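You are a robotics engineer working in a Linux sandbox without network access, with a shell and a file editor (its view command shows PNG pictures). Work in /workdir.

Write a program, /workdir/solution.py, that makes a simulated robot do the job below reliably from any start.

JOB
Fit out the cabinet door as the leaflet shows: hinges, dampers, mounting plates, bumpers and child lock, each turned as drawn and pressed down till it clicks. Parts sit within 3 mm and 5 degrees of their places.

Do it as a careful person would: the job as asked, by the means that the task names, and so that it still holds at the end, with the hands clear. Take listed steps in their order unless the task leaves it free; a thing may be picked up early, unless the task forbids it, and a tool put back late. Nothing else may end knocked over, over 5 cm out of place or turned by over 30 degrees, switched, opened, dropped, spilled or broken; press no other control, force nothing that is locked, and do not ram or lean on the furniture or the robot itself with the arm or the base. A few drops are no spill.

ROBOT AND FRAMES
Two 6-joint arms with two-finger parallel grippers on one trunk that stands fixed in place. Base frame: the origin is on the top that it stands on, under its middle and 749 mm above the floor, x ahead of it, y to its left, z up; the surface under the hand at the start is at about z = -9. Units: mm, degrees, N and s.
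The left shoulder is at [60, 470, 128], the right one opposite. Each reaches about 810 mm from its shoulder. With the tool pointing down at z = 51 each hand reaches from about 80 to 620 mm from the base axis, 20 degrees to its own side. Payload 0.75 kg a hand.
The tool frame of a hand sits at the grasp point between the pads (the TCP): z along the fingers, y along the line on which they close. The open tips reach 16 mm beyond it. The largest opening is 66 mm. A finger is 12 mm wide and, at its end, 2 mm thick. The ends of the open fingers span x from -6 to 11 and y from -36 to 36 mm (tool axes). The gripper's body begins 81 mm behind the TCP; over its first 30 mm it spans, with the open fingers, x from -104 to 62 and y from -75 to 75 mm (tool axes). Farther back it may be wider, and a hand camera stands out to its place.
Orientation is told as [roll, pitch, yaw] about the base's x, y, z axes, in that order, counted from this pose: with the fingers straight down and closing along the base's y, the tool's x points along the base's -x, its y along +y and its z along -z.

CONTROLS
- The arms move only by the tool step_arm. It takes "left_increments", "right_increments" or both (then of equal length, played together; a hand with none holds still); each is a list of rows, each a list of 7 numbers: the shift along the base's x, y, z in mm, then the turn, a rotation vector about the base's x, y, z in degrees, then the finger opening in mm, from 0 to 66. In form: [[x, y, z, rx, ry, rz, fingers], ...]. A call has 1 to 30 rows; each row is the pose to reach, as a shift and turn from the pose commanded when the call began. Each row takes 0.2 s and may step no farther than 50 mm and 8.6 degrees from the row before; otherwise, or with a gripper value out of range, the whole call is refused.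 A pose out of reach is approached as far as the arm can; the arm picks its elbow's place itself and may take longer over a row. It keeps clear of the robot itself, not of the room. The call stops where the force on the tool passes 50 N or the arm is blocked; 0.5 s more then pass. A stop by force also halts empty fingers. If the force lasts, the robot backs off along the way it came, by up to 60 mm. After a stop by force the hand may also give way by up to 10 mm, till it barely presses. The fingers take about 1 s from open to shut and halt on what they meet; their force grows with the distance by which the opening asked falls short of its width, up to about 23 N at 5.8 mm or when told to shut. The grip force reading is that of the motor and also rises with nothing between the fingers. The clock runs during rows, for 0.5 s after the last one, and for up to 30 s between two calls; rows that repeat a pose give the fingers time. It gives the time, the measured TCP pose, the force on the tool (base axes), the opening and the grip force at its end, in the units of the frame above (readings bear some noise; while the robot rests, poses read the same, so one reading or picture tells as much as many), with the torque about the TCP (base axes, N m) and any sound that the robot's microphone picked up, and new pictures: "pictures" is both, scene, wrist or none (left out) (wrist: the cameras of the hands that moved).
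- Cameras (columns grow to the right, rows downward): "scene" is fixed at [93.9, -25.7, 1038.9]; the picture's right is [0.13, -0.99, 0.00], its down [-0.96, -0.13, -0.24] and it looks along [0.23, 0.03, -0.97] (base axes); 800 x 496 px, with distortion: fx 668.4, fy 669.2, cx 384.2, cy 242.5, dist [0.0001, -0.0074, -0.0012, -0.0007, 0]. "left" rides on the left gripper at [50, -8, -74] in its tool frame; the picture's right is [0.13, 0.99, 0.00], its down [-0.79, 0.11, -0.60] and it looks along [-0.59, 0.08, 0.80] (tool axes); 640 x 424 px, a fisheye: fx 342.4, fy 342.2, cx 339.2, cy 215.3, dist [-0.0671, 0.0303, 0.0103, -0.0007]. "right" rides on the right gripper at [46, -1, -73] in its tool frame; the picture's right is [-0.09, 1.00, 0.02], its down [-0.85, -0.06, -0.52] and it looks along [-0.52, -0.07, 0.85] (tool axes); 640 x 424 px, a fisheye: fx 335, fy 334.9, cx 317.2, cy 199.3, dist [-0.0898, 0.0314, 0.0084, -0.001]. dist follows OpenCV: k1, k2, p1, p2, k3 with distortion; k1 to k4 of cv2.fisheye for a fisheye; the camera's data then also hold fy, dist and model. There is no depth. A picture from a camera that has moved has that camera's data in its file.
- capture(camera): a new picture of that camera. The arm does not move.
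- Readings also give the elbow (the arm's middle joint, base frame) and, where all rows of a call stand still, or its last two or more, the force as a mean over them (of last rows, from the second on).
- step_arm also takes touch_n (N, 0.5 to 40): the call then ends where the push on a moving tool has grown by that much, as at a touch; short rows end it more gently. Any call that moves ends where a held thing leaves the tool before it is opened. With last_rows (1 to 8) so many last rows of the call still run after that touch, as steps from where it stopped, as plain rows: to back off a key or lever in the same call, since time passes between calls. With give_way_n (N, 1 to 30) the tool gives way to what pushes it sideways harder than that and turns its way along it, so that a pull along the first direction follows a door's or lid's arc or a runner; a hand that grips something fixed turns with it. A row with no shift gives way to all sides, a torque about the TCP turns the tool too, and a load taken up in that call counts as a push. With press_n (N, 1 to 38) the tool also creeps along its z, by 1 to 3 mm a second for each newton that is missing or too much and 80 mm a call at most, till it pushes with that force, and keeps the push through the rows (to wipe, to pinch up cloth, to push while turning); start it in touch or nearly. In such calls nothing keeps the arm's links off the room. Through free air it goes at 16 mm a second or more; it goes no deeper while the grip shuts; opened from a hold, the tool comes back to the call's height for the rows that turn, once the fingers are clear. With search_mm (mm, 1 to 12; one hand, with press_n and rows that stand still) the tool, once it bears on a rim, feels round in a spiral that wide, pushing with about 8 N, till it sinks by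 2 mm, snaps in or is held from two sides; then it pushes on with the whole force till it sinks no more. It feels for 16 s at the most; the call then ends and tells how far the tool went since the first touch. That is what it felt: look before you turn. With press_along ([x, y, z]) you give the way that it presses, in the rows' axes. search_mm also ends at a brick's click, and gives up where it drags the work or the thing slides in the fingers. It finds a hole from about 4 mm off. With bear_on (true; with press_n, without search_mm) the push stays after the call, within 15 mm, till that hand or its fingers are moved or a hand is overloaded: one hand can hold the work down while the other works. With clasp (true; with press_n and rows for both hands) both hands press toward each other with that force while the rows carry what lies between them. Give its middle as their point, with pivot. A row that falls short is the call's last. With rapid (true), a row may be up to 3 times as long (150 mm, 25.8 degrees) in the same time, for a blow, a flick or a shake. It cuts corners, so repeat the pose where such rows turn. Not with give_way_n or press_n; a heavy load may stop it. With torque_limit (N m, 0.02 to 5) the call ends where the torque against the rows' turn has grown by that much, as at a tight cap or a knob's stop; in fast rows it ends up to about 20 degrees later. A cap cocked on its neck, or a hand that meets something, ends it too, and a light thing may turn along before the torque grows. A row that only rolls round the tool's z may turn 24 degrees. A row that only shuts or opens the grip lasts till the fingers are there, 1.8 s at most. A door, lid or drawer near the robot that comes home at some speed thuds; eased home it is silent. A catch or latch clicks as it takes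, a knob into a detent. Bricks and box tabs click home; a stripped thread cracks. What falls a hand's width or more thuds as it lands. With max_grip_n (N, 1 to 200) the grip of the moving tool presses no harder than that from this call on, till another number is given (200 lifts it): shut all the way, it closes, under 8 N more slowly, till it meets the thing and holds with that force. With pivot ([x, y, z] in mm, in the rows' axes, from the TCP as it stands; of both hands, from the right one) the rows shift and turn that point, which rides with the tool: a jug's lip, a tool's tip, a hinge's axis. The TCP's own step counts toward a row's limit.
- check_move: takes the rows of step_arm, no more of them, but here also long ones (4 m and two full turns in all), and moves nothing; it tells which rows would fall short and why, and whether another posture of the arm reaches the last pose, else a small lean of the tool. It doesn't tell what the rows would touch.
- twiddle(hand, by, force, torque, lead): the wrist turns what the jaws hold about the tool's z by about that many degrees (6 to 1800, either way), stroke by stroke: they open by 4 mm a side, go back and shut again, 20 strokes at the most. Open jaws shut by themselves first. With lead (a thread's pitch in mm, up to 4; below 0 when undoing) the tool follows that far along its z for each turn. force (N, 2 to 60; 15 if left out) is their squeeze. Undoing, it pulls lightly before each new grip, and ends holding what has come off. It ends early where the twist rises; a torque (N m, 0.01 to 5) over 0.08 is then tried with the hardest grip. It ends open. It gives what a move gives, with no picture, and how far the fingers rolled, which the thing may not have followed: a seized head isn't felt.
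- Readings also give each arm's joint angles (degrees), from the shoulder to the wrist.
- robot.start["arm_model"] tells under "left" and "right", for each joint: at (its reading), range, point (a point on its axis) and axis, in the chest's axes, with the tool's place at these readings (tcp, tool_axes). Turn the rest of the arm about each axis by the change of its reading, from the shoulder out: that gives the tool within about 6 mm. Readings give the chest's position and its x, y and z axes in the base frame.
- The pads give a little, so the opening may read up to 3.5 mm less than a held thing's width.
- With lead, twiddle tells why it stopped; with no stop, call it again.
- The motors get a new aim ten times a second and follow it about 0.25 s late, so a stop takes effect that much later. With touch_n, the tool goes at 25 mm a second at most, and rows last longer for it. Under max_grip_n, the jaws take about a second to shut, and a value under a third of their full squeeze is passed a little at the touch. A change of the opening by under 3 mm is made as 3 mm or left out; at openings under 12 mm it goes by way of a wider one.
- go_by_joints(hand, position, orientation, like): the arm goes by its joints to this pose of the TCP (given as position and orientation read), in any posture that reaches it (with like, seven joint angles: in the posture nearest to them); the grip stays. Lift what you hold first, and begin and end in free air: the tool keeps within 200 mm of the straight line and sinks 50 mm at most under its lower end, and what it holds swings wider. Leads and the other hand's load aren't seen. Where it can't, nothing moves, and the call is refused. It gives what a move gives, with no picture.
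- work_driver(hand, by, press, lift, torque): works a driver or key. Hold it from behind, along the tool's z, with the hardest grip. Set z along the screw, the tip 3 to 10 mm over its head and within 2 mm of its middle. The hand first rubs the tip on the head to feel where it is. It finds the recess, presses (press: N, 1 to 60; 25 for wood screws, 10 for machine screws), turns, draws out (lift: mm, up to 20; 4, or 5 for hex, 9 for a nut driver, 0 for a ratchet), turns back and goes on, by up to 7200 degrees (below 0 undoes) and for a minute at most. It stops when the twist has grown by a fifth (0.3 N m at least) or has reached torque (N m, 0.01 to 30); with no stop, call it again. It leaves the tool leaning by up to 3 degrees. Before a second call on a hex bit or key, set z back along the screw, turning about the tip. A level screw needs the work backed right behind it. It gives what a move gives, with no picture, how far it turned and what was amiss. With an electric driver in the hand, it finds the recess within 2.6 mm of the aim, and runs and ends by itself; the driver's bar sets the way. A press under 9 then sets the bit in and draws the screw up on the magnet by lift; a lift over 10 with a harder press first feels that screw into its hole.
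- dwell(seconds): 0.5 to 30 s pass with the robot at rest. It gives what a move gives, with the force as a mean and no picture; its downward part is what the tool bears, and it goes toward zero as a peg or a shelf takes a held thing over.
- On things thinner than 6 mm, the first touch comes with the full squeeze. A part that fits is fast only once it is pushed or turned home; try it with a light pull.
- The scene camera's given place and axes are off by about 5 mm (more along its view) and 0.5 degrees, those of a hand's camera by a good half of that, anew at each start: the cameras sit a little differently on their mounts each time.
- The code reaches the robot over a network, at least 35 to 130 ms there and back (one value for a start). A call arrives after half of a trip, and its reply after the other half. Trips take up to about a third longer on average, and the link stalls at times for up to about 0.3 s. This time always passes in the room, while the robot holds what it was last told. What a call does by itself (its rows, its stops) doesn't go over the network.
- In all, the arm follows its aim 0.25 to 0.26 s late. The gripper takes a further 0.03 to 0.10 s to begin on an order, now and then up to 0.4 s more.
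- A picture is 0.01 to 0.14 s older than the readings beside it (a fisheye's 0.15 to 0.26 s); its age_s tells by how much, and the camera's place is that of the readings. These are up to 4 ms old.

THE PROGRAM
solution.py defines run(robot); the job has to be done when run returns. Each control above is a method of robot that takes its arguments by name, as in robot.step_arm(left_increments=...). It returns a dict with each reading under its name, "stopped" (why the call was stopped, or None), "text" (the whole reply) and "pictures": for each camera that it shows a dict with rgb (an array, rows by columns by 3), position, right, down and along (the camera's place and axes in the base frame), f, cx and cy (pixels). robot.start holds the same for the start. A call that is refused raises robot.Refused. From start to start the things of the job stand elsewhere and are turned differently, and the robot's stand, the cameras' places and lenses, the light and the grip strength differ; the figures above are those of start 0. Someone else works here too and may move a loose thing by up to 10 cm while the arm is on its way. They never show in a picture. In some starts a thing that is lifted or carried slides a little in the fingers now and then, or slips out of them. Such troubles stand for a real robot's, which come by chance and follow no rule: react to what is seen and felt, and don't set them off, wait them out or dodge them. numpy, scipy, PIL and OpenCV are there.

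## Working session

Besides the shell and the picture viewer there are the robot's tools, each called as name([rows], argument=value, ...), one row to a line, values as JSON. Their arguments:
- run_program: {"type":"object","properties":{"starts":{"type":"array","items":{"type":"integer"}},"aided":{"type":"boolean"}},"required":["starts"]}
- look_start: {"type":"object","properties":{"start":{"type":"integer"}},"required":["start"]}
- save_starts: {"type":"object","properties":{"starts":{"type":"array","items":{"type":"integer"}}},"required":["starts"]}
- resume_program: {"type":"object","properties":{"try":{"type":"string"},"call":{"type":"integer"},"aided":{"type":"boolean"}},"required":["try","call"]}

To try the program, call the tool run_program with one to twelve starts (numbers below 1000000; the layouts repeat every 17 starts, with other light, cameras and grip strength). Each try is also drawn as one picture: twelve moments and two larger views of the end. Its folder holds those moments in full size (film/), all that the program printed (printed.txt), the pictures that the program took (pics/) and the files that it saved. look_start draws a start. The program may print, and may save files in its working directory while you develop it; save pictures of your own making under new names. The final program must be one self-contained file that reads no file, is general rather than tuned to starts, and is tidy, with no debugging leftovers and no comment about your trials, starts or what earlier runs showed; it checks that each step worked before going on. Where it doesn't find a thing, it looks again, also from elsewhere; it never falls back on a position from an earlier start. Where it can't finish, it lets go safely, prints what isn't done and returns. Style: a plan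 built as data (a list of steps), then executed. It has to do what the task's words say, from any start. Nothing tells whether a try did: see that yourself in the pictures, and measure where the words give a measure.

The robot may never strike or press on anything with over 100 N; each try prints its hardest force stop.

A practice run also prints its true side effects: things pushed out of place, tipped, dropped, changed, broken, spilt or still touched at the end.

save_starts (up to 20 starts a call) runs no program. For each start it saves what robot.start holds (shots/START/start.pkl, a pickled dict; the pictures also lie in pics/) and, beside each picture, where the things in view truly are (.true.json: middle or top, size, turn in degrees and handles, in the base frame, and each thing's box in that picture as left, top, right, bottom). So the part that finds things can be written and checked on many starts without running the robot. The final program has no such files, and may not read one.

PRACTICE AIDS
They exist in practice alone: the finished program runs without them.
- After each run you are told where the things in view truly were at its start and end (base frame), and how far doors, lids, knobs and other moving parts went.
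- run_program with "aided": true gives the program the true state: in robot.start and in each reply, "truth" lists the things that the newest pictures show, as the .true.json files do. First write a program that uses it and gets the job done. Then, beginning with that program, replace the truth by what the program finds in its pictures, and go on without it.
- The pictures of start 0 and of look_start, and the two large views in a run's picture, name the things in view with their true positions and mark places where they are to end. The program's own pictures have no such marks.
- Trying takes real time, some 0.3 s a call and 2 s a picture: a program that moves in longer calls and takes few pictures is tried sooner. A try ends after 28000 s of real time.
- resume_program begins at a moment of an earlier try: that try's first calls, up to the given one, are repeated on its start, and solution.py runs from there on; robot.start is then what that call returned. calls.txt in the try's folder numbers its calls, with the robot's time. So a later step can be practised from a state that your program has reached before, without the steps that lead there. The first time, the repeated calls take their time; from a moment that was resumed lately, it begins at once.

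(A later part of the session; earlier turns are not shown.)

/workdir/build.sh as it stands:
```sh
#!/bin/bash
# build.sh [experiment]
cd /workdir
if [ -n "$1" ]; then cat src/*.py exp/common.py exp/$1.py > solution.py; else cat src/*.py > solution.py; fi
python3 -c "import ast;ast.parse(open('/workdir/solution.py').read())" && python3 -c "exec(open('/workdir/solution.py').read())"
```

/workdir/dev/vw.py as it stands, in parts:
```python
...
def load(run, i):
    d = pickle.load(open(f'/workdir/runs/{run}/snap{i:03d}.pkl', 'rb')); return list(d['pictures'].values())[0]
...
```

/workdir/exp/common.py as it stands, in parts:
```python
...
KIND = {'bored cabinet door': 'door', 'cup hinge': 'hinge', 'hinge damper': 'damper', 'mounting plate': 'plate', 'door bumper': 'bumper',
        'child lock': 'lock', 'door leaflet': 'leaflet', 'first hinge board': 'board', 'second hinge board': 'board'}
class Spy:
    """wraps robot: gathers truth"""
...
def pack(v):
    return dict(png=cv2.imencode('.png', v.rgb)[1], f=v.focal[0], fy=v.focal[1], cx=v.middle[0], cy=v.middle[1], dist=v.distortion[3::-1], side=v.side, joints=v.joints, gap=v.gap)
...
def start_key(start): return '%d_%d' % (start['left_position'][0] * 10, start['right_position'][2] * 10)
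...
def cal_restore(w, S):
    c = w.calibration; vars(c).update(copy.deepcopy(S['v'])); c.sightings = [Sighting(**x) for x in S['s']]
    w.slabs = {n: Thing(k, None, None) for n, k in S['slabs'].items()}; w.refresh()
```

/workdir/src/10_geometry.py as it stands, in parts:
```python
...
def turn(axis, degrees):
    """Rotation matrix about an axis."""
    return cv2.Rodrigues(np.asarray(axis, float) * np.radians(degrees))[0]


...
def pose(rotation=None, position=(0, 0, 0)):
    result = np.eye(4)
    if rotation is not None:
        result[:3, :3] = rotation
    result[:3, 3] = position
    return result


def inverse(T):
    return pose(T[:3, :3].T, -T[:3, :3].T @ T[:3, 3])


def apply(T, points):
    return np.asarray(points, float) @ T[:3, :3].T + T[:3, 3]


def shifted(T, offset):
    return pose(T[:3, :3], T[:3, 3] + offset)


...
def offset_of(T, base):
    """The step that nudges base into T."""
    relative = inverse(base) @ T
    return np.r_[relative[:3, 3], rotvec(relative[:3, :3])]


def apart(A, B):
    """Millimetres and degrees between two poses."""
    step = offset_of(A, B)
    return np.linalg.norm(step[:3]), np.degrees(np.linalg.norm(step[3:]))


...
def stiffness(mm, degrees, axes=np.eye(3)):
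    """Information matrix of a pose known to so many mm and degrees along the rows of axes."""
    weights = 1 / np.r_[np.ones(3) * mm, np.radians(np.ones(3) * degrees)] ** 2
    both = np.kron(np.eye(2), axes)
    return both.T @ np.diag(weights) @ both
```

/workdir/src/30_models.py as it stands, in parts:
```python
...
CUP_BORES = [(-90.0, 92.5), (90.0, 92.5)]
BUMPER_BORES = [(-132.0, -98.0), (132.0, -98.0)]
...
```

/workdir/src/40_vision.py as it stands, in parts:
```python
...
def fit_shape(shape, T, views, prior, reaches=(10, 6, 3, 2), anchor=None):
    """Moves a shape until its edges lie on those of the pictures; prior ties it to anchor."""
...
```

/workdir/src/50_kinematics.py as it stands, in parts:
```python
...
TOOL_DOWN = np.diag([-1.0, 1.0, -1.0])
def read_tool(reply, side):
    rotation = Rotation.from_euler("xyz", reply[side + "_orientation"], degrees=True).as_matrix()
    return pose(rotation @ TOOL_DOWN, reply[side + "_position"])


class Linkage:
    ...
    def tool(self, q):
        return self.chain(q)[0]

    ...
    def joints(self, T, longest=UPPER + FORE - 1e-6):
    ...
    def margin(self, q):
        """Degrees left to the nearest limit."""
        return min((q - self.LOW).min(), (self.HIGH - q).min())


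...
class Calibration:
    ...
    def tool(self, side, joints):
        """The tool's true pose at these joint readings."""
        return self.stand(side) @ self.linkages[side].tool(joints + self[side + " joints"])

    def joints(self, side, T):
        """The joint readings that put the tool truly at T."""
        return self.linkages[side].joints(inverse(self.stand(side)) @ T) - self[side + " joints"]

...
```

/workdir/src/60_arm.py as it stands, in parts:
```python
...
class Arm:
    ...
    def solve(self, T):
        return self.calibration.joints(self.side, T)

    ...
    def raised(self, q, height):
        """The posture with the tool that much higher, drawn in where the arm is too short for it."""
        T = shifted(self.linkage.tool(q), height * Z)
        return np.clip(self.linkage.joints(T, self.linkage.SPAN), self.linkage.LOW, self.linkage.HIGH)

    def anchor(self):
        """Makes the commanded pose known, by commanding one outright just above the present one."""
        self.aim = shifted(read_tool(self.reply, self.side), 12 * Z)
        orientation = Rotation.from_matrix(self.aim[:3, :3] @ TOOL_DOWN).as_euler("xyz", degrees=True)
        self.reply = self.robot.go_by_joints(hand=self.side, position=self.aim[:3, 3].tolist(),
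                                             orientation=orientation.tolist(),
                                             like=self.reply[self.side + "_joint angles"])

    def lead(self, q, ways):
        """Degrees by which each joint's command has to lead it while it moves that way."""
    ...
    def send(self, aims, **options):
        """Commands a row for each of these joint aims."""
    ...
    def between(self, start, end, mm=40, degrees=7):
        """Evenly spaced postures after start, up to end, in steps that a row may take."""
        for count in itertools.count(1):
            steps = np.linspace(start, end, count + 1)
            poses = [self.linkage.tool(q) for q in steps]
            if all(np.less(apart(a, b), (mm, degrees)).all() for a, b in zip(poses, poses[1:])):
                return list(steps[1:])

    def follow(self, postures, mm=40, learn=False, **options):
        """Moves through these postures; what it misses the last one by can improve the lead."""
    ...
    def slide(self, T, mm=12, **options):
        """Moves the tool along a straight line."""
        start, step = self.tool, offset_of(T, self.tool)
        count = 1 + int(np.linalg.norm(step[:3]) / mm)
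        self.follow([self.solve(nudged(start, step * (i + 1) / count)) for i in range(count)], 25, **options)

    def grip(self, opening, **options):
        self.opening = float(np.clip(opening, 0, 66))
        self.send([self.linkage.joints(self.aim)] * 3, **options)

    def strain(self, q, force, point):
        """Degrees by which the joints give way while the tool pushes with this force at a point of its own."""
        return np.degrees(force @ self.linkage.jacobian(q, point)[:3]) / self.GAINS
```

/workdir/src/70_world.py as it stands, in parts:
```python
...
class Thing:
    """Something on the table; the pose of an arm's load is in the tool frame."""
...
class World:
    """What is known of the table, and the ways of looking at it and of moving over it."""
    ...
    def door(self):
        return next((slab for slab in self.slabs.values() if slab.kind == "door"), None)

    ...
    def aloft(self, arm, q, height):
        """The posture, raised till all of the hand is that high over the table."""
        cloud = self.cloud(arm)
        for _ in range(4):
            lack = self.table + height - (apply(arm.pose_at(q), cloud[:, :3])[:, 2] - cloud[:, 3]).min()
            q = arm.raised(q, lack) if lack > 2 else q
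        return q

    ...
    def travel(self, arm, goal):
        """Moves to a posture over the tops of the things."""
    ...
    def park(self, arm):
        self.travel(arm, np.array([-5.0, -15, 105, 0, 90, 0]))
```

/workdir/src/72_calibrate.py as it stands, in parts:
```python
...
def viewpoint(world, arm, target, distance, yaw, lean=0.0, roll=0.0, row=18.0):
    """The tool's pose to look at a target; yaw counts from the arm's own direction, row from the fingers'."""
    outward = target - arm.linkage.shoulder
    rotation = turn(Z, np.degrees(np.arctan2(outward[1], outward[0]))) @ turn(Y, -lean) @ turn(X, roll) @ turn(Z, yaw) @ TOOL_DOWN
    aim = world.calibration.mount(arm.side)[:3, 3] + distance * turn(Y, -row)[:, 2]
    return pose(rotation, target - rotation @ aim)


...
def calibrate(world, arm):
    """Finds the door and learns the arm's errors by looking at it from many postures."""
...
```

```bash
cd /workdir && cat > exp/phys.py <<'EOF'
def run(robot):
    robot = Spy(robot); w = World(robot)
    S, truth = pickle.load(open(f"/workdir/tmp/cal_{start_key(robot.start)}.pkl", 'rb')); cal_restore(w, S); s = w.scale
    for a in w.arms: a.anchor()
    w.park(w.arms[0]); a = w.arms[1]; shots = []
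    td = [t for t in truth if 'bored' in t['name']][0]; fix = w.door.pose @ inverse(pose(turn(Z, td['yaw']), td['centre'][:2] + [td['foot_top_z'][0]]))
    def look(tag):
        v = w.look(a); shots.append((tag, pack(v))); return v
    def say(tag, G=None):
        snd = [l for l in a.reply['text'].split('\n') if 'sound' in l or 'click' in l]
        print('  ', tag, '' if G is None else a.tool[:3, 3] - G[:3, 3], 'F', a.force, 'gap', a.gap, a.reply['right_grasp_force'], *snd)
    cup = min(CUP_BORES, key=lambda c: apply(w.door.pose, (*c, 0))[1]); bum = min(BUMPER_BORES, key=lambda c: apply(w.door.pose, (*c, 0))[1])
    H = np.array([*cup, 21.])
    JOBS = [('hinge', H, (0, 11, 48), 11, 40, (3, 2, 1.2, 0)), ('damper', H + (0, -10.9, 2), (0, 0, 8), 7.4, 40, (2, 1.2, .7, 0)), ('plate', H + (0, 20.6, 21.7), (0, -.5, 45), 44.3, 26, (2.5, 1.5, 0)),
            ('bumper', (*bum, 21), (0, 0, 3), 8, 30, (2, 1.2, .7, 0)), ('lock', (0, -85, 21), (0, 0, 6), 10, 62, (2, 1.2, .7, 0))]
    for kind, seat, tip, depth, opening, offs in JOBS:
      try:
        ts = [t for t in truth if KIND[t['name']] == kind and t['centre'][1] < 0 and t['tilt'] < 5]
        if not ts: continue
        t = ts[0]; sh = w.shapes[kind]; c = apply(fix, t['centre']); vs = []
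        for yaw in (-60, 60, 0):
            w.travel(a, w.aloft(a, a.raised(a.solve(viewpoint(w, a, c, 190, yaw, 5, 0, 27)), 0), 115)); vs.append(look(kind + ' find'))
        f = max([fit_shape(sh, pose(fix[:3, :3] @ turn(Z, t['yaw'] + k), c) @ pose(None, -sh.centre), vs, stiffness(5, (1, 1, 10))) for k in (0, 180)], key=lambda f: f.support)
        goal = w.door.pose @ pose(None, np.array(seat) * s)
        if kind == 'bumper': f.pose[:3, :3] = goal[:3, :3]
        grips = [pose(turn(Z, k) @ TOOL_DOWN, np.array(tip) * s) @ pose(None, (-3.4, 0, -15.85)) for k in (0, 180)]
        g = max(grips, key=lambda g: min(a.linkage.margin(a.solve(f.pose @ g)), a.linkage.margin(a.solve(goal @ g))))
        G = f.pose @ g; print(kind, 'score %.2f' % f.score, apply(f.pose, sh.centre) - c, a.solve(G), a.solve(goal @ g))
        def lower(G, hs):
            for h in hs: a.follow([a.solve(shifted(G, h * Z))], 10, learn=True)
        def push(G, F, point):
            q = a.solve(G); ways = np.sign(a.solve(shifted(G, -Z)) - q) * (abs(a.solve(shifted(G, -Z)) - q) > .02); ways = np.where(ways == 0, a.ways, ways)
            a.send(a.between(a.linkage.joints(a.aim), q + a.lead(q, ways) + a.strain(q, -F * Z, point), 3))
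        a.opening = opening; w.travel(a, a.raised(a.solve(G), 50)); lower(G, (30, 22, 15, 9, 4, 0)); say('at', G)
        a.grip(0); say('shut', G); look(kind + ' shut')
        for h in (4, 8, 14, 40): a.slide(shifted(G, h * Z)); say('lift %d' % h, G)
        a.load = Thing(kind, sh, inverse(g))
        def inhand(tag):
            v = look(kind + ' ' + tag); h = fit_shape(sh, v.tool @ a.load.pose, [v], stiffness(2, (8, 2, 2))); new = inverse(v.tool) @ h.pose
            print('   inhand', tag, '%.2f' % h.score, offset_of(new, a.load.pose), 'to seat', offset_of(h.pose, goal)); a.load.pose = new; return v
        inhand('lifted')
        w.travel(a, a.raised(a.solve(goal @ inverse(a.load.pose)), depth + 25)); lower(goal @ inverse(a.load.pose), (depth + 18, depth + 12))
        v = inhand('hover'); v.screens.append((sh, v.tool @ a.load.pose, 1.))
        d = fit_shape(w.door.shape, w.door.pose, [v], stiffness((3, 3, 1), (.1, .1, .3)), (8, 5, 3, 2)); g2 = d.pose @ pose(None, np.array(seat) * s); print('   door %.2f' % d.score, offset_of(g2, goal)); goal = g2
        for off in offs:
            P = goal @ pose(None, off * X) @ inverse(a.load.pose); pt = a.load.pose[:3, 3]
            lower(P, depth + np.array([10, 7, 4.5, 2.5, 1])); say('off %.1f over' % off, P)
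            push(shifted(P, (depth - 1) * Z), 1, pt); say('   touch', P)
            push(shifted(P, (depth - 3) * Z), 5, pt); say('   5N', P)
            if off: a.slide(shifted(P, (depth + 14) * Z)); inhand('again')
        for F in (0, 2, 4, 6, 9, 12, 16, 20, 25, 30):
            z = a.tool[2, 3] - P[2, 3]
            push(shifted(P, max(z - (15 if kind == 'plate' and F < 5 else 2), -3) * Z), F, pt); say('push %d' % F, P)
            if 'click' in a.reply['text']: break
        inhand('pushed'); push(a.tool, 0, pt); a.load = None; a.grip(opening); a.follow([a.raised(a.joints, 20), a.raised(a.joints, 45)], 10); a.grip(66)
        v = look(kind + ' done'); h = fit_shape(sh, goal, [v], stiffness(3, 3)); print('   final %.2f' % h.score, offset_of(h.pose, goal))
      except Trouble as e:
        print('TROUBLE', e); a.load = None; a.grip(opening); a.follow([a.raised(a.joints, 60)]); a.anchor(); a.grip(66)
    w.park(a); pickle.dump(shots, open('shots.pkl', 'wb'))
EOF
./build.sh phys
```

```text
(no output)
```

run_program(starts=[7,104], aided=true)

```text
start 7: the program ran to its end; ended at 310 s after 221 calls; force stops 3, the hardest at 54 N; side effects: none; picture: runs/015_start7/film.png
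truly, at the start (base frame, mm): bored cabinet door middle [345.0, 53.0, 2.0], turned -85.0 degrees; cup hinge middle [248.0, 417.0, 15.0], turned -32.0 degrees; cup hinge middle [449.0, -217.0, 45.0], turned -83.0 degrees; hinge damper middle [395.0, 178.0, 22.0], turned 88.0 degrees; hinge damper middle [366.0, -174.0, 22.0], turned 174.0 degrees; mounting plate middle [306.0, 354.0, 44.0], turned -85.0 degrees; mounting plate middle [383.0, -245.0, 44.0], turned 106.0 degrees; door bumper middle [439.0, -114.0, -1.0], turned -71.0 degrees; child lock middle [304.0, -279.0, 32.0], turned -83.0 degrees; second hinge board middle [378.0, -226.0, 10.0], turned -83.0 degrees; door leaflet middle [616.0, 60.0, 115.0], turned -86.0 degrees; first hinge board middle [307.0, 312.0, 10.0], turned -85.0 degrees
truly, at the end (base frame, mm): bored cabinet door middle [344.0, 52.0, 2.0], turned -85.0 degrees; cup hinge middle [248.0, 417.0, 15.0], turned -32.0 degrees; cup hinge middle [452.0, -35.0, 42.0], turned -85.0 degrees; hinge damper middle [395.0, 176.0, 22.0], turned 87.0 degrees; hinge damper middle [459.0, 53.0, 26.0], turned 81.0 degrees; mounting plate middle [306.0, 354.0, 44.0], turned -85.0 degrees; mounting plate middle [354.0, -260.0, 30.0], turned 121.0 degrees; door bumper middle [440.0, 272.0, -2.0], turned -165.0 degrees; door bumper middle [439.0, -114.0, -1.0], turned -71.0 degrees; child lock middle [303.0, -280.0, 32.0], turned -81.0 degrees; first hinge board middle [307.0, 312.0, 10.0], turned -85.0 degrees; second hinge board middle [377.0, -227.0, 10.0], turned -82.0 degrees
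] gap 26.2 0.6
   shut [11.15  3.19  6.73] F [ 4.2  4.5 26.5] gap 0.0 25.1
   lift 4 [-7.63 -4.69  7.92] F [5.3 4.5 5. ] gap 0.0 23.8
   lift 8 [14.83  4.28  6.21] F [-4.8 -0.5  4.6] gap 0.0 25.1
   lift 14 [-9.47 -5.6  12.15] F [7.5 4.1 0. ] gap 0.0 24.6
   lift 40 [ 1.78  1.35 50.34] F [-0.4 -1.  -3.5] gap 0.0 24.5
   inhand lifted 0.16 [1.05 1.53 0.32 0.02 0.02 0.03] to seat [ 202.21 -103.43   31.09    0.02   -0.03   -2.91]
   inhand hover 0.12 [-0.96  0.92 -0.44  0.02 -0.02 -0.01] to seat [ 29.61 -32.83  22.8   -0.02  -0.06  -0.01]
   door 0.68 [ 2.48 -1.31 -0.44 -0.    0.   -0.01]
   off 2.5 over [-20.96 -26.86  17.48] F [2.6 2.5 1.5] gap 0.0 24.5
      touch [-14.56 -19.88  16.02] F [-3.6 -2.4  1.8] gap 0.0 24.4
      5N [-13.94 -19.96   3.87] F [-6.  -6.1 -0.1] gap 0.0 24.8
   inhand again 0.18 [ 1.13 -0.95 -0.99  0.01  0.01  0.02] to seat [ 30.68 -28.67  61.53   0.02   0.01   0.02]
   off 1.5 over [-29.65 -29.89  11.74] F [-5.8 -6.8 -2.7] gap 0.0 24.4
      touch [-20.78 -18.9   10.55] F [-2.5 -4.   0.7] gap 0.0 24.7
      5N [-20.7  -18.64   1.68] F [-4.6 -5.3  0.1] gap 0.0 24.8
   inhand again 0.19 [ 2.25  0.35  1.51 -0.03 -0.01  0.01] to seat [ 35.91 -33.97  68.91  -0.02  -0.01   0.01]
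   off 0.0 over [-26.02 -27.25   2.1 ] F [ 6.5  7.2 -0.2] gap 0.0 24.5
      touch [-15.91 -16.42   6.83] F [-3.8 -3.4  0.2] gap 0.0 24.6
      5N [-15.97 -16.42   0.55] F [7.  6.1 7.6] gap 0.0 25.0
   push 0 [-8.79 -9.32  0.4 ] F [-2.8 -4.2 23.7] gap 0.0 24.8
   push 2 [-6.96 -8.73  2.38] F [-11.7 -12.2  23.2] gap 0.0 25.0
   push 4 [-7.1  -9.13  0.22] F [-2.  -2.3 27.9] gap 0.0 24.4
   push 6 [-7.62 -8.81  0.52] F [-2.8 -3.6 28. ] gap 0.0 24.3
   push 9 [-7.75 -8.6   0.5 ] F [ -9.9 -11.9  28.8] gap 0.0 24.8
   push 12 [-7.47 -8.39  0.61] F [ -9.1 -10.2  30.6] gap 0.0 24.8
   push 16 [-7.48 -8.29  0.51] F [ -9.9 -10.6  33. ] gap 0.0 24.2
   push 20 [-7.66 -8.49  0.4 ] F [-11.7 -13.3  36.3] gap 0.0 23.9
   push 25 [-7.14 -8.1   0.13] F [-2.4 -3.1 47.8] gap 0.0 24.7
TROUBLE the right arm stopped: stopped in row 4 (right hand): the force on the tool passed its limit at 52 N (the readings are from after the stop); the commanded pose is now the measured one
lock score 0.67 [-1.44 -1.6   0.01] [ 37.71   2.02 126.45   2.6   50.44 -58.57] [ 68.75  45.71  55.45   2.59  77.94 -23.68]
TROUBLE the right arm stopped: stopped in row 5 (right hand): the force on the tool passed its limit at 54 N (the readings are from after the stop); the commanded pose is now the measured one

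start 104: the program ran to its end; ended at 408 s after 336 calls; force stops 0; side effects: none; picture: runs/015_start104/film.png
truly, at the start (base frame, mm): bored cabinet door middle [273.0, -39.0, 1.0], turned 86.0 degrees; cup hinge middle [378.0, 245.0, 43.0], turned -102.0 degrees; cup hinge middle [356.0, -301.0, 43.0], turned -91.0 degrees; hinge damper middle [254.0, 146.0, 1.0], turned 90.0 degrees; hinge damper middle [414.0, -267.0, 1.0], turned 89.0 degrees; mounting plate middle [315.0, 315.0, 41.0], turned -107.0 degrees; mounting plate middle [300.0, -338.0, 41.0], turned 91.0 degrees; door bumper middle [227.0, 225.0, 15.0], turned 117.0 degrees; door bumper middle [213.0, -247.0, 15.0], turned 149.0 degrees; child lock middle [211.0, -338.0, 30.0], turned -91.0 degrees; second hinge board middle [288.0, -299.0, 9.0], turned -91.0 degrees; first hinge board middle [312.0, 259.0, 9.0], turned -102.0 degrees; door leaflet middle [557.0, -181.0, 115.0], turned -96.0 degrees
truly, at the end (base frame, mm): bored cabinet door middle [272.0, -40.0, 1.0], turned 85.0 degrees; cup hinge middle [378.0, 245.0, 43.0], turned -102.0 degrees; cup hinge middle [169.0, -123.0, 40.0], turned 86.0 degrees; hinge damper middle [254.0, 146.0, 1.0], turned 90.0 degrees; hinge damper middle [414.0, -267.0, 1.0], turned 89.0 degrees; mounting plate middle [315.0, 315.0, 41.0], turned -107.0 degrees; mounting plate middle [144.0, -121.0, 61.0], turned 86.0 degrees; door bumper middle [227.0, 225.0, 15.0], turned 117.0 degrees; door bumper middle [360.0, -182.0, 12.0], turned 150.0 degrees; child lock middle [358.0, -47.0, 27.0], turned 85.0 degrees; second hinge board middle [287.0, -299.0, 9.0], turned -91.0 degrees; first hinge board middle [312.0, 259.0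, 9.0], turned -102.0 degrees; door leaflet middle [557.0, -181.0, 115.0], turned -96.0 degrees
[-0.16 -0.3  -0.13] F [-0.2  2.   2.4] gap 61.8 0.1
   shut [-0.08 -0.6  -0.43] F [-1.4  2.   2.5] gap 25.3 33.2
   lift 4 [ 0.32 -0.22  4.48] F [-0.5 -1.9 -4.8] gap 25.3 32.7
   lift 8 [-0.1  -0.15  8.09] F [-1.4 -0.2 -4.5] gap 25.3 33.6
   lift 14 [ 0.16 -0.72 14.49] F [-0.2  1.1 -6.5] gap 25.3 32.9
   lift 40 [ 0.19 -0.62 40.44] F [-1.4  0.8 -4.8] gap 25.3 32.8
   inhand lifted 0.60 [-0.35 -0.02  0.59 -0.01  0.    0.  ] to seat [-303.9   125.35   44.16   -0.      0.01   -3.09]
   inhand hover 0.61 [-0.01  0.15 -2.39  0.01 -0.01 -0.  ] to seat [ 0.    0.44 18.99  0.01 -0.01 -0.01]
   door 0.92 [-0.97  0.96 -0.38  0.   -0.   -0.01]
   off 2.0 over [ 0.63  0.38 11.59] F [ 8.1  9.6 -2.4] gap 25.3 33.2
      touch [ 0.63  0.88 10.2 ] F [3.  4.  8.5] gap 25.3 33.3
      5N [ 0.53  0.89 10.2 ] F [-0.4 -0.2 12.2] gap 25.3 32.9
   inhand again 0.61 [-0.01 -0.41 -0.28 -0.01  0.01 -0.01] to seat [ 2.03 -1.36 25.51 -0.01  0.01 -0.02]
   off 1.2 over [-0.19  1.19 10.87] F [ 8.3 10.5 -0.6] gap 25.3 33.1
      touch [-0.68  1.   10.28] F [4.4 4.6 6.6] gap 25.3 33.0
      5N [-0.68  1.   10.18] F [-3.3 -4.8 10.3] gap 25.3 32.6
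   inhand again 0.62 [-0.03  0.01  0.04  0.    0.   -0.  ] to seat [ 1.28 -1.29 24.82  0.    0.   -0.  ]
   off 0.7 over [ 0.06 -0.19 10.93] F [ 8.8  9.6 -0.8] gap 25.3 33.1
      touch [ 0.26 -0.89  8.26] F [-3.  -4.6  1.7] gap 25.3 33.0
      5N [ 0.25 -0.8   2.98] F [2.4 1.2 3.6] gap 25.3 32.9
   inhand again 0.62 [ 0.05  0.03 -0.03  0.   -0.   -0.  ] to seat [-0.   -0.62 24.16  0.    0.01 -0.  ]
   off 0.0 over [-0.18  0.32 11.83] F [ 5.1  7.2 -2.5] gap 25.3 32.7
      touch [-0.19  0.22  9.43] F [-0.3 -1.7  5.6] gap 25.3 32.7
      5N [-0.19  0.22  9.43] F [ 2.5  2.1 11.6] gap 25.3 33.4
   push 0 [0.01 0.02 9.24] F [-5.3 -8.5  2.6] gap 25.3 32.6
   push 2 [0.01 0.02 9.14] F [0.8 0.9 5.3] gap 25.3 32.8
   push 4 [0.02 0.02 9.15] F [-2.5 -5.3  7.8] gap 25.3 32.9
   push 6 [0.   0.02 9.03] F [ 2.8  2.1 13.7] gap 25.3 33.2
   push 9 [0.   0.02 9.03] F [-1.7 -2.4 12.7] gap 25.3 33.1
   push 12 [0.   0.02 9.03] F [ 0.8 -0.4 16. ] gap 25.3 33.2
   push 16 [0.   0.02 8.93] F [ 2.2  1.8 18.9] gap 25.3 32.7
   push 20 [-0.19  0.12  8.93] F [-2.3 -5.5 22.6] gap 25.3 33.2
   push 25 [-0.19  0.12  8.93] F [ 0.5  0.1 26.8] gap 25.3 33.0
   push 30 [-0.11 -1.42 -3.03] F [ 3.6  4.6 22.3] gap 25.3 32.7
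   inhand pushed 0.65 [ 1.21  0.3   2.85  0.   -0.01  0.01] to seat [-0.42  0.27 -0.16  0.   -0.    0.01]
   final 0.71 [-0.65  0.13  0.36  0.    0.    0.01]
```

```bash
cd /workdir && head -n 112 runs/015_start104/printed.txt | tr -s ' ' | cut -c1-130
```

```text
hinge score 0.60 [ 2.08 0.76 -0.72] [ 27.56 4.47 113.91 2.28 61.52 120.76] [ 73.44 7.5 110.31 1.88 61.63 -10.02]
 at [ 0.08 -0.39 -0.29] F [0.2 1.2 3.6] gap 40.0 0.0
 shut [ 0.28 -0.38 -0.29] F [-0.2 0.3 2.6] gap 19.8 33.1
 lift 4 [-0.43 -1.12 1.2 ] F [-0.5 0.6 -6.9] gap 19.8 33.0
 lift 8 [-0.51 -1.32 5.6 ] F [ 1. -0.3 -7.4] gap 19.8 32.6
 lift 14 [-1.85 -0.97 11.01] F [ 0.5 -0.2 -7.6] gap 19.8 33.2
 lift 40 [-2.1 -0.45 37.3 ] F [ 0.4 -0.5 -6.8] gap 19.8 33.2
 inhand lifted 0.66 [-0.43 -0.71 0.15 0.01 0. -0. ] to seat [-163.89 -191.54 40.85 -0. 0.02 -3.09]
 inhand hover 0.68 [ 0.05 0. -0.11 0. -0. -0. ] to seat [-0.55 0.32 22.53 0. -0. -0. ]
 door 0.91 [ 0.02 0.19 -0.12 0. -0. -0. ]
 off 3.0 over [ 0.75 -0.17 12.91] F [-0.4 0.5 1.2] gap 19.8 33.3
 touch [ 0.63 -0.29 11.19] F [-1.4 -1.7 6.6] gap 19.8 33.3
 5N [ 0.62 0.01 11.18] F [-0.1 1.5 14.1] gap 19.8 32.9
 inhand again 0.66 [-0.11 -0.01 0.56 -0. -0.01 -0.01] to seat [ 1.92 0.17 23.43 0. -0. -0.01]
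 off 2.0 over [ 0.26 0.14 12.1 ] F [1.1 0.1 2.7] gap 19.8 33.2
 touch [ 0.16 0.24 11.8 ] F [0.1 0.8 7.9] gap 19.8 32.8
 5N [-0.15 0.44 11.69] F [ 1.8 -0.3 13. ] gap 19.8 32.7
 inhand again 0.67 [-0.21 -0.25 0.04 -0. 0. -0.01] to seat [-0.29 0.34 22.37 -0. 0.02 -0.01]
 off 1.2 over [ 0.25 0.44 12.07] F [-0.3 0.8 1.1] gap 19.8 33.0
 touch [ 0.44 0.23 11.16] F [-1.2 0.3 6. ] gap 19.8 33.2
 5N [ 0.43 0.12 11.15] F [-0.8 0.7 14.6] gap 19.8 32.9
 inhand again 0.67 [ 0.03 -0.02 0.02 -0. -0. -0. ] to seat [-0.58 1. 23.11 0.01 0.01 -0. ]
 off 0.0 over [-0.27 0.19 12.47] F [1.3 1.2 0.4] gap 19.8 32.8
 touch [-0.38 -0.12 9.48] F [1.1 0.8 1. ] gap 19.8 32.8
 5N [-0.38 -0.43 5.6 ] F [1.7 1.9 2.1] gap 19.8 33.3
 push 0 [-0.11 0.27 3.1 ] F [2.1 1. 1.7] gap 19.8 33.2
 push 2 [-0.32 0.27 1.9 ] F [1.4 0.1 5.9] gap 19.8 33.2
 push 4 [-0.34 0.57 1.58] F [ 1.3 -0.2 9.4] gap 19.8 32.9
 push 6 [-0.34 0.56 1.48] F [ 0. 3.1 12.9] gap 19.8 32.8
 push 9 [-0.34 0.57 1.49] F [ 1.2 0.4 13.4] gap 19.8 33.0
 push 12 [-0.34 0.67 1.39] F [ 0.7 -0.4 16. ] gap 19.8 32.5
 push 16 [-0.26 0.97 0.88] F [ 0.4 0.7 18.8] gap 19.8 32.4
 push 20 [-0.56 1.27 0.37] F [-0.1 3.2 23.3] gap 19.8 33.1
 push 25 [-0.98 -0.16 -4.22] F [ 1.4 5.1 11.9] gap 19.5 32.6
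 push 30 [ 0.5 -1.18 -4.52] F [ 1.8 0.3 25.9] gap 19.2 33.7
 inhand pushed 0.62 [ 1.99 0.04 2.88 -0.01 -0.04 0.03] to seat [ 0.62 -0.42 -1.96 -0. -0.03 0.01]
 final 0.68 [ 0.16 0.06 -0.03 0.01 -0. 0.01]
plate score 0.53 [ 1.49 -0.16 -0.47] [ 27.92 -7.1 128.57 2.12 57.87 -61.25] [ 74.86 5.6 108.82 1.88 65.01 -8.59]
 at [-0.38 0.86 -0.57] F [2.7 0.3 1.9] gap 25.9 0.0
 shut [-0.49 0.96 -0.68] F [2.9 1.1 2.6] gap 7.0 32.9
 lift 4 [-0.36 0.44 3.82] F [-1.4 -0.4 -5.2] gap 7.0 33.0
 lift 8 [-0.55 -0.2 7.42] F [-0.1 -0.3 -4.6] gap 7.0 33.0
 lift 14 [ 0.16 -1.24 14.2 ] F [ 0. 0.6 -5.3] gap 7.0 33.6
 lift 40 [ 0.22 0.24 39.28] F [-0.2 -0.7 -5. ] gap 7.0 33.3
 inhand lifted 0.65 [-0.76 -0.07 0.61 0.01 -0. -0.01] to seat [-204.92 -170.75 21.1 0.01 -0.01 0.09]
 inhand hover 0.66 [ 0.2 -0.25 -5.58 0. -0.01 -0.01] to seat [-0.13 -0.63 51.01 0. -0.01 -0.01]
 door 0.80 [-0.05 -0.03 -0.05 0. -0. -0. ]
 off 2.5 over [ 0.48 0.14 46.14] F [-0.6 1.1 5.3] gap 7.0 33.2
 touch [ 0.87 1.14 45.93] F [-0.2 3.4 11.2] gap 7.0 32.3
 5N [ 0.85 1.63 45.71] F [ 0.1 3. 16.8] gap 7.0 32.9
 inhand again 0.67 [-0.96 -0.12 -0.6 -0.01 0.03 0. ] to seat [ 1.22 -0.33 57.52 -0.01 0.03 0.01]
 off 1.5 over [ 0.21 -0.03 44.91] F [0.3 2.5 4.5] gap 7.0 33.1
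 touch [ 0.21 -0.03 44.91] F [-0.4 -3.7 5.3] gap 7.0 32.6
 5N [ 0.3 0.98 44.81] F [ 0.7 1.4 13. ] gap 7.0 32.9
 inhand again 0.72 [-0.57 -0.02 0.31 -0. 0.01 0. ] to seat [ 1.08 0.44 59.49 0. 0.01 0. ]
 off 0.0 over [ 0.08 -0.25 45.57] F [0.6 1.9 2.7] gap 7.0 33.2
 touch [-0.33 -0.76 42.98] F [-1.1 -2.6 2.2] gap 7.0 33.1
 5N [-0.14 -0.88 38.88] F [-0.2 2.5 3.9] gap 7.0 32.7
 push 0 [-0.12 -0.03 24.19] F [ 0.2 -0.1 3.1] gap 7.0 33.5
 push 2 [-0.42 -0.8 7.69] F [0.1 0.8 3.1] gap 7.0 33.1
 push 4 [-0.38 0.09 1.29] F [ 0.2 -0.7 17.7] gap 7.0 33.0
 push 6 [-0.38 0.09 1.29] F [ 0.4 -1. 13.9] gap 7.0 32.8
 push 9 [-0.38 0.08 1.18] F [-0.5 0.9 15.8] gap 7.0 33.3
 push 12 [-0.38 -0.02 1.18] F [-0.9 -1.3 17.8] gap 7.0 33.2
 push 16 [-0.28 -0.53 -1.4 ] F [-0.1 1.1 18.7] gap 7.0 33.0
 push 20 [-0.2 -0.34 -3.31] F [ 0.2 0.9 21.9] gap 7.0 33.4
 push 25 [-0.2 -0.95 -5. ] F [ 0.5 1.9 25. ] gap 7.0 32.3
 push 30 [-0.3 -1.16 -5.61] F [ 0.5 6.1 32.6] gap 7.0 33.0
 inhand pushed 0.39 [-2.01 -0.71 4.39 -0.01 0.01 0. ] to seat [-3.51 -0.43 -1.18 -0.01 0.02 0.01]
 final 0.55 [-0.25 0.06 1.06 0. -0. 0. ]
bumper score 0.75 [ 0.86 -0.42 0.02] [ 55.52 -2.97 133.81 1.92 48.65 -27.99] [ 43.58 20.82 100.4 1.89 58.31 -39.89]
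 at [0.32 0.59 0.11] F [1. 0.7 3.6] gap 29.8 0.1
 shut [ 0.1 0.31 -0.88] F [1.6 0.2 4.1] gap 12.2 33.0
 lift 4 [-0.08 0.21 4.34] F [-0.5 -0.9 -3.6] gap 12.2 33.4
 lift 8 [-0.05 0.19 7.64] F [-0.3 -0.2 -5.5] gap 12.2 33.1
 lift 14 [-0.17 0.18 14.13] F [-0.6 -0.3 -5. ] gap 12.2 32.8
 lift 40 [ 0.07 -0.3 40.19] F [-1.1 0.1 -4.5] gap 12.2 33.1
 inhand lifted 0.66 [ 0.33 0.04 -0.29 -0.02 0. -0. ] to seat [-78.05 143.82 43.29 -0.02 0. 0. ]
 inhand hover 0.65 [-0.18 0.07 0.35 0.01 -0. -0. ] to seat [-0.82 0.04 18.29 0.01 0. -0. ]
 door 0.83 [ 0.05 -0.17 -1.15 0. -0. -0. ]
 off 2.0 over [ 0.14 -0. 9.15] F [ 1.5 -0.2 2.4] gap 12.2 32.5
 touch [ 0.04 -0. 8.25] F [-4. -3.9 5.2] gap 12.2 33.0
 5N [ 0.04 -0. 8.15] F [-3.2 -2.5 13.4] gap 12.2 32.6
 inhand again 0.71 [ 0.17 -0.05 -0.24 -0.01 -0. 0. ] to seat [ 2.52 -0.13 22.19 -0.01 -0. 0. ]
 off 1.2 over [0.07 0.42 9.2 ] F [1.8 1.1 2.3] gap 12.2 33.5
 touch [-0.45 -0.18 7.5 ] F [0.8 0. 4.6] gap 12.2 33.3
 5N [-0.66 -0.97 2.13] F [2.2 1.1 3. ] gap 12.2 33.3
 inhand again 0.74 [-0.29 0.03 0.5 0.01 -0. -0. ] to seat [ 1.02 -0.23 23.45 0.01 -0. -0. ]
 off 0.7 over [-0.49 0.34 9. ] F [-0.5 0.3 1.7] gap 12.5 33.3
 touch [-0.49 0.34 8.6 ] F [ 1.2 3.5 10.1] gap 12.5 33.2
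 5N [-0.3 0.45 8.6 ] F [ 0.4 0.9 15.8] gap 12.5 33.3
 inhand again 0.73 [-0.08 0.05 0.11 0.01 0. -0. ] to seat [-0.32 -0.56 22.7 0.01 -0. -0. ]
 off 0.0 over [-1.18 -0.12 8.42] F [-1.5 -1.7 2.2] gap 12.5 32.8
 touch [-0.88 0.08 8.13] F [0.9 0.2 6. ] gap 12.5 33.3
 5N [-0.78 -0.32 7.93] F [ 1.5 1.2 14.7] gap 12.5 32.7
 push 0 [-0.98 -0.42 7.83] F [-3.3 -4.1 5.5] gap 12.5 32.8
 push 2 [-0.98 -0.52 7.73] F [ 1.1 0.9 10.9] gap 12.5 33.2
 push 4 [-1.08 -0.62 7.63] F [-0.9 -2. 8.9] gap 12.5 33.0
 push 6 [-1.9 -1.32 1.74] F [-0.3 1. 3.7] gap 12.5 33.0
 push 9 [-1.6 -0.8 0.56] F [-1.3 -1.4 13.4] gap 12.5 33.5
 push 12 [-1.6 -0.8 0.46] F [ 0.1 -0.8 20.3] gap 12.5 33.1
 push 16 [-1.6 -0.8 0.36] F [-0.2 -1.1 21.9] gap 12.5 33.6
 push 20 [-1.61 -0.69 -0.24] F [-0.6 -1.4 25.5] gap 12.5 33.4
 push 25 [-1.61 -0.69 -0.54] F [-0.1 0. 29. ] gap 12.8 33.3
 push 30 [-1.81 -0.58 -1.53] F [-1.4 -1.2 30.1] gap 12.8 32.8
 inhand pushed 0.69 [-0.55 0.04 3.16 0.01 -0.01 -0. ] to seat [-1.38 1.79 1.66 0. -0. 0.01]
 final 0.77 [-1.28 1.45 1.41 -0. 0.02 -0. ]
lock score 0.66 [ 1.73 -1.01 -0.44] [ 40.35 -17.37 147.96 1.21 48.84 134.31] [ 54.5 38.6 68.82 1.88 72.07 -28.93]
 at [-0.16 -0.3 -0.13] F [-0.2 2. 2.4] gap 61.8 0.1
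 shut [-0.08 -0.6 -0.43] F [-1.4 2. 2.5] gap 25.3 33.2
 lift 4 [ 0.32 -0.22 4.48] F [-0.5 -1.9 -4.8] gap 25.3 32.7
 lift 8 [-0.1 -0.15 8.09] F [-1.4 -0.2 -4.5] gap 25.3 33.6
```

```bash
cd /workdir && head -n 75 runs/015_start7/printed.txt | tr -s ' ' | cut -c1-120 | grep -v "lift [48]"; ls runs/015_start104; sed -n 40,46p runs/015_start104/calls.txt | cut -c1-400; python3 -c "
import pickle;l=pickle.load(open('runs/009_start11/log.pkl','rb'));print(l[3][2].keys());print(l[3][2]['text'][-300:])"
```

```text
hinge score 0.59 [-0.73 -1.23 -0.45] [ 31.07 25.3 82.15 2.94 72.02 116.54] [ 46.28 63.98 11.55 2.66 103.56 133.83]
 at [-0.09 0.1 1.12] F [0.7 2. 2.4] gap 40.1 0.1
 shut [ 0.01 -0.2 0.03] F [-1.3 0. 4.3] gap 20.1 32.9
 lift 14 [-0.99 -0.47 11.69] F [ 0.2 -0.6 -5.6] gap 20.1 32.9
 inhand lifted 0.66 [-0.05 -0.26 0.44 0.01 -0. -0. ] to seat [182.35 -23.11 41.66 0. -0. 0.03]
 inhand hover 0.62 [ 0.01 0.03 -0.03 0. -0. -0. ] to seat [ 8.41 -8.88 18.67 0. 0. -0. ]
 door 0.79 [-0.33 0.93 -0.31 -0. -0. 0. ]
 off 3.0 over [-8.03 -7.11 12.62] F [ 1.7 3.9 11.5] gap 20.1 33.3
 touch [-5.5 -4.39 12.23] F [-6.6 -5.1 9.2] gap 20.1 33.2
 5N [-5.06 -3.61 11.68] F [ 0.8 1.3 17.1] gap 20.3 33.0
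 inhand again 0.67 [ 1.67 -0.94 0.46 -0.02 -0.03 -0. ] to seat [ 14.24 -10.82 26.86 -0.02 -0.03 -0. ]
 off 2.0 over [-3.88 -4.55 11.92] F [-5.2 -6.1 6.9] gap 20.1 33.2
 touch [ 0.95 2.1 14.93] F [-0.4 -2.2 13.1] gap 20.3 32.4
 5N [-0.41 0.72 11.14] F [ 1.1 -0.4 16.7] gap 20.3 33.1
 inhand again 0.63 [ 0.39 0.29 0.13 0.01 -0.01 0. ] to seat [11.28 -5.56 30.41 0. -0.01 -0. ]
 off 1.2 over [-5.46 -4.2 12.05] F [-6.7 -6.4 8. ] gap 19.9 33.5
 touch [-0.43 0.38 12.68] F [-0.8 -0.4 15.1] gap 20.3 32.9
 5N [ 0. 0.9 10.97] F [-6.7 -4.8 16.6] gap 20.3 33.2
 inhand again 0.64 [ 0.77 -0.94 0.75 -0.02 -0.01 0. ] to seat [10.11 -6.88 39.31 -0.01 -0.01 -0. ]
 off 0.0 over [-0.57 -0.03 11.19] F [1.1 1.9 7. ] gap 20.1 32.7
 touch [-0.25 -1.07 3.87] F [ 9.2 10.1 -2.1] gap 19.9 33.3
 5N [-1.1 -1.69 1.69] F [8.9 9.6 1.4] gap 19.9 32.8
 push 0 [-0.97 -1.4 1.46] F [10.7 11.2 2.7] gap 19.9 32.9
 push 2 [-1.35 -1.79 5.56] F [-11.9 -11.7 -3.6] gap 19.9 32.9
 push 4 [-1.16 -1.98 5.79] F [-10.6 -10.9 -4.3] gap 19.9 33.0
 push 6 [-0.97 -1.5 1.39] F [10.1 9.7 5.3] gap 19.9 32.8
 push 9 [-1.05 -1.4 1.08] F [ 8.4 9. 10.4] gap 19.9 32.7
 push 12 [-1.25 -1.6 1.28] F [-5.9 -6.2 5.6] gap 19.9 33.0
 push 16 [-1.06 -1.6 0.88] F [-9. -6.8 10.7] gap 19.9 33.1
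 push 20 [-1.15 -1.7 0.59] F [ 3.2 3.1 17.5] gap 19.9 33.3
 push 25 [-1.14 -1.1 -0.41] F [-7.5 -5.4 16.2] gap 20.1 32.7
 push 30 [-1.04 -1. -0.51] F [-1.8 -0.5 22.2] gap 20.1 33.1
 inhand pushed 0.60 [-0.35 -0. 0.13 -0. 0. -0.01] to seat [ 0.65 -1.19 -0.37 -0. 0. -0.01]
 final 0.46 [ 2.69 -3.75 -1.51 -0.09 -0. -0.01]
damper score 0.55 [-0.39 -0.7 -0.49] [ 44.05 20.71 98.52 1.94 60.67 -127.65] [ 47.84 52.07 42.56 2.65 84.47 135.39]
 at [-1.79 -1.04 -7.22] F [-6.7 -4.4 14.1] gap 39.7 0.1
 shut [-1.13 4.23 -7.68] F [-1.6 1.1 11.4] gap 20.5 32.8
 lift 14 [-4.73 -5.06 14.86] F [ 5.6 6.9 -2.1] gap 20.5 32.9
 inhand lifted 0.28 [ 2.74 -1.32 -2.16 -0.06 0.03 -0.02] to seat [126.01 -85.81 49.88 -0.01 0.06 -1.77]
 inhand hover 0.27 [ 1.83 -0.74 1.29 -0.03 -0.08 -0.01] to seat [-7.63 2.06 56.67 0.02 -0.03 -0.01]
 door 0.74 [ 1.92 -2.33 -0.81 -0. -0. -0.01]
TROUBLE the right arm stopped: stopped in row 2 (right hand): the force on the tool passed its limit at 51 N (the readin
plate score 0.58 [-1.35 -1.22 -0.89] [ 33.96 12.59 102.53 2.92 63.72 -69.85] [ 45.65 62.37 11.55 2.66 105.18 133.21]
 at [7.99 3.02 7.44] F [ 3.1 4.3 33.7] gap 26.2 0.6
 shut [11.15 3.19 6.73] F [ 4.2 4.5 26.5] gap 0.0 25.1
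 lift 14 [-9.47 -5.6 12.15] F [7.5 4.1 0. ] gap 0.0 24.6
 inhand lifted 0.16 [1.05 1.53 0.32 0.02 0.02 0.03] to seat [ 202.21 -103.43 31.09 0.02 -0.03 -2.91]
 inhand hover 0.12 [-0.96 0.92 -0.44 0.02 -0.02 -0.01] to seat [ 29.61 -32.83 22.8 -0.02 -0.06 -0.01]
 door 0.68 [ 2.48 -1.31 -0.44 -0. 0. -0.01]
 off 2.5 over [-20.96 -26.86 17.48] F [2.6 2.5 1.5] gap 0.0 24.5
 touch [-14.56 -19.88 16.02] F [-3.6 -2.4 1.8] gap 0.0 24.4
 5N [-13.94 -19.96 3.87] F [-6. -6.1 -0.1] gap 0.0 24.8
 inhand again 0.18 [ 1.13 -0.95 -0.99 0.01 0.01 0.02] to seat [ 30.68 -28.67 61.53 0.02 0.01 0.02]
 off 1.5 over [-29.65 -29.89 11.74] F [-5.8 -6.8 -2.7] gap 0.0 24.4
 touch [-20.78 -18.9 10.55] F [-2.5 -4. 0.7] gap 0.0 24.7
 5N [-20.7 -18.64 1.68] F [-4.6 -5.3 0.1] gap 0.0 24.8
 inhand again 0.19 [ 2.25 0.35 1.51 -0.03 -0.01 0.01] to seat [ 35.91 -33.97 68.91 -0.02 -0.01 0.01]
 off 0.0 over [-26.02 -27.25 2.1 ] F [ 6.5 7.2 -0.2] gap 0.0 24.5
 touch [-15.91 -16.42 6.83] F [-3.8 -3.4 0.2] gap 0.0 24.6
 5N [-15.97 -16.42 0.55] F [7. 6.1 7.6] gap 0.0 25.0
 push 0 [-8.79 -9.32 0.4 ] F [-2.8 -4.2 23.7] gap 0.0 24.8
 push 2 [-6.96 -8.73 2.38] F [-11.7 -12.2 23.2] gap 0.0 25.0
 push 4 [-7.1 -9.13 0.22] F [-2. -2.3 27.9] gap 0.0 24.4
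 push 6 [-7.62 -8.81 0.52] F [-2.8 -3.6 28. ] gap 0.0 24.3
 push 9 [-7.75 -8.6 0.5 ] F [ -9.9 -11.9 28.8] gap 0.0 24.8
 push 12 [-7.47 -8.39 0.61] F [ -9.1 -10.2 30.6] gap 0.0 24.8
calls.txt
film
film.png
pics
printed.txt
shots.pkl
solution.py
40 53.1 s step_arm
41 54.1 s step_arm
42 55.3 s step_arm
43 56.4 s dwell
44 56.5 s capture
45 57.8 s step_arm
46 58.8 s step_arm
dict_keys(['stopped', 'text', 't', 'left_position', 'left_orientation', 'left_wrist_force', 'left_mean force', 'left_ft_torque', 'left_finger_gap', 'left_grasp_force', 'left_joint angles', 'left_elbow', 'right_position', 'right_orientation', 'right_wrist_force', 'right_mean force', 'right_ft_torque', 'right_finger_gap', 'right_grasp_force', 'right_joint angles', 'right_elbow', "left joints allow a turn about the tool's z of", "right joints allow a turn about the tool's z of", 'chest position', 'chest axes', 'truth'])
.8, -6.1, 0.0, 103.7, 0.0, 83.7, 31.8]
right_elbow: [83.0, -456.1, 433.0]
left joints allow a turn about the tool's z of: [200.0, -140.0]
right joints allow a turn about the tool's z of: [140.0, -200.0]
chest position: [0.0, 0.1, 128.0]
chest axes: [[1.0, 0.0, 0.0], [0.0, 1.0, 0.0], [0.0, 0.0, 1.0]]
```

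```bash
cd /workdir
python3 - <<'EOF'
s=open('exp/phys.py').read()
s=s.replace('''    S, truth = pickle.load(open(f"/workdir/tmp/cal_{start_key(robot.start)}.pkl", 'rb')); cal_restore(w, S); s = w.scale
''','').replace('''a = w.arms[1]; shots = []
''','''a = w.arms[1]; shots = []; calibrate(w, a); truth = list(robot.truth); s = w.scale
''')
s=s.replace('''if 'sound' in l or 'click' in l]''','''if not l.startswith(('t:', 'left', 'right', 'chest'))]''')
s=s.replace("for h in (4, 8, 14, 40): a.slide(shifted(G, h * Z)); say('lift %d' % h, G)","a.slide(shifted(G, 40 * Z), 5)")
i=s.index("        for off in offs:"); j=s.index("      except Trouble")
s=s[:i]+'''        P0 = goal @ inverse(a.load.pose); P = goal @ pose(None, (1.4, 1., 0)) @ inverse(a.load.pose); pt = a.load.pose[:3, 3]
        lower(P, depth + np.array([10, 7, 4.5, 2.5, 1])); say('over', P0); t0 = a.reply['t']
        a.reply = robot.step_arm(right_increments=[[0, 0, 0, 0, 0, 0, 0]] * 5, press_n=8, search_mm=3); say('search %.1f' % (a.reply['t'] - t0), P0)
        a.aim = read_tool(a.reply, 'right'); inhand('searched'); a.load = None; a.grip(opening); say('opened', P0)
        a.follow([a.raised(a.joints, h) for h in (20, 45, 70)], 10); a.anchor(); a.grip(66)
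        def final():
            vs = []
            for yaw in (-60, 60):
                w.travel(a, w.aloft(a, a.raised(a.solve(viewpoint(w, a, apply(goal, sh.centre), 170, yaw, 15, 0, 27)), 0), 115)); vs.append(look(kind + ' done'))
            h = fit_shape(sh, goal, vs, stiffness(3, 3)); print('   final %.2f' % h.score, offset_of(h.pose, goal)); return h.pose
        now = final(); top = {'hinge': (0, 9, 64.6), 'damper': (0, 1, 19.2), 'plate': (0, 0, 52), 'bumper': (0, 0, 9), 'lock': (0, 0, 40)}[kind]
        if apart(now, goal)[0] > 4: continue
        a.grip(0); P = max([goal @ pose(turn(Z, k) @ TOOL_DOWN, np.array(top) * s) @ pose(None, (-3.4, 0, -15.85)) for k in (90, -90)], key=lambda P: a.linkage.margin(a.solve(P)))
        w.travel(a, a.raised(a.solve(P), 30)); lower(P, (20, 14, 9, 5, 3)); pt = (3.4, 0, 15.85)
        for F in (0, 3, 6, 9, 12, 15, 18, 21, 24, 27, 30, 33, 20, 6):
            push(P, F, pt); say('press %d' % F, P)
        a.slide(shifted(P, 30 * Z)); a.grip(66); final()
'''+s[j:]
open('exp/phys2.py','w').write(s)
EOF
./build.sh phys2
```

```text
(no output)
```

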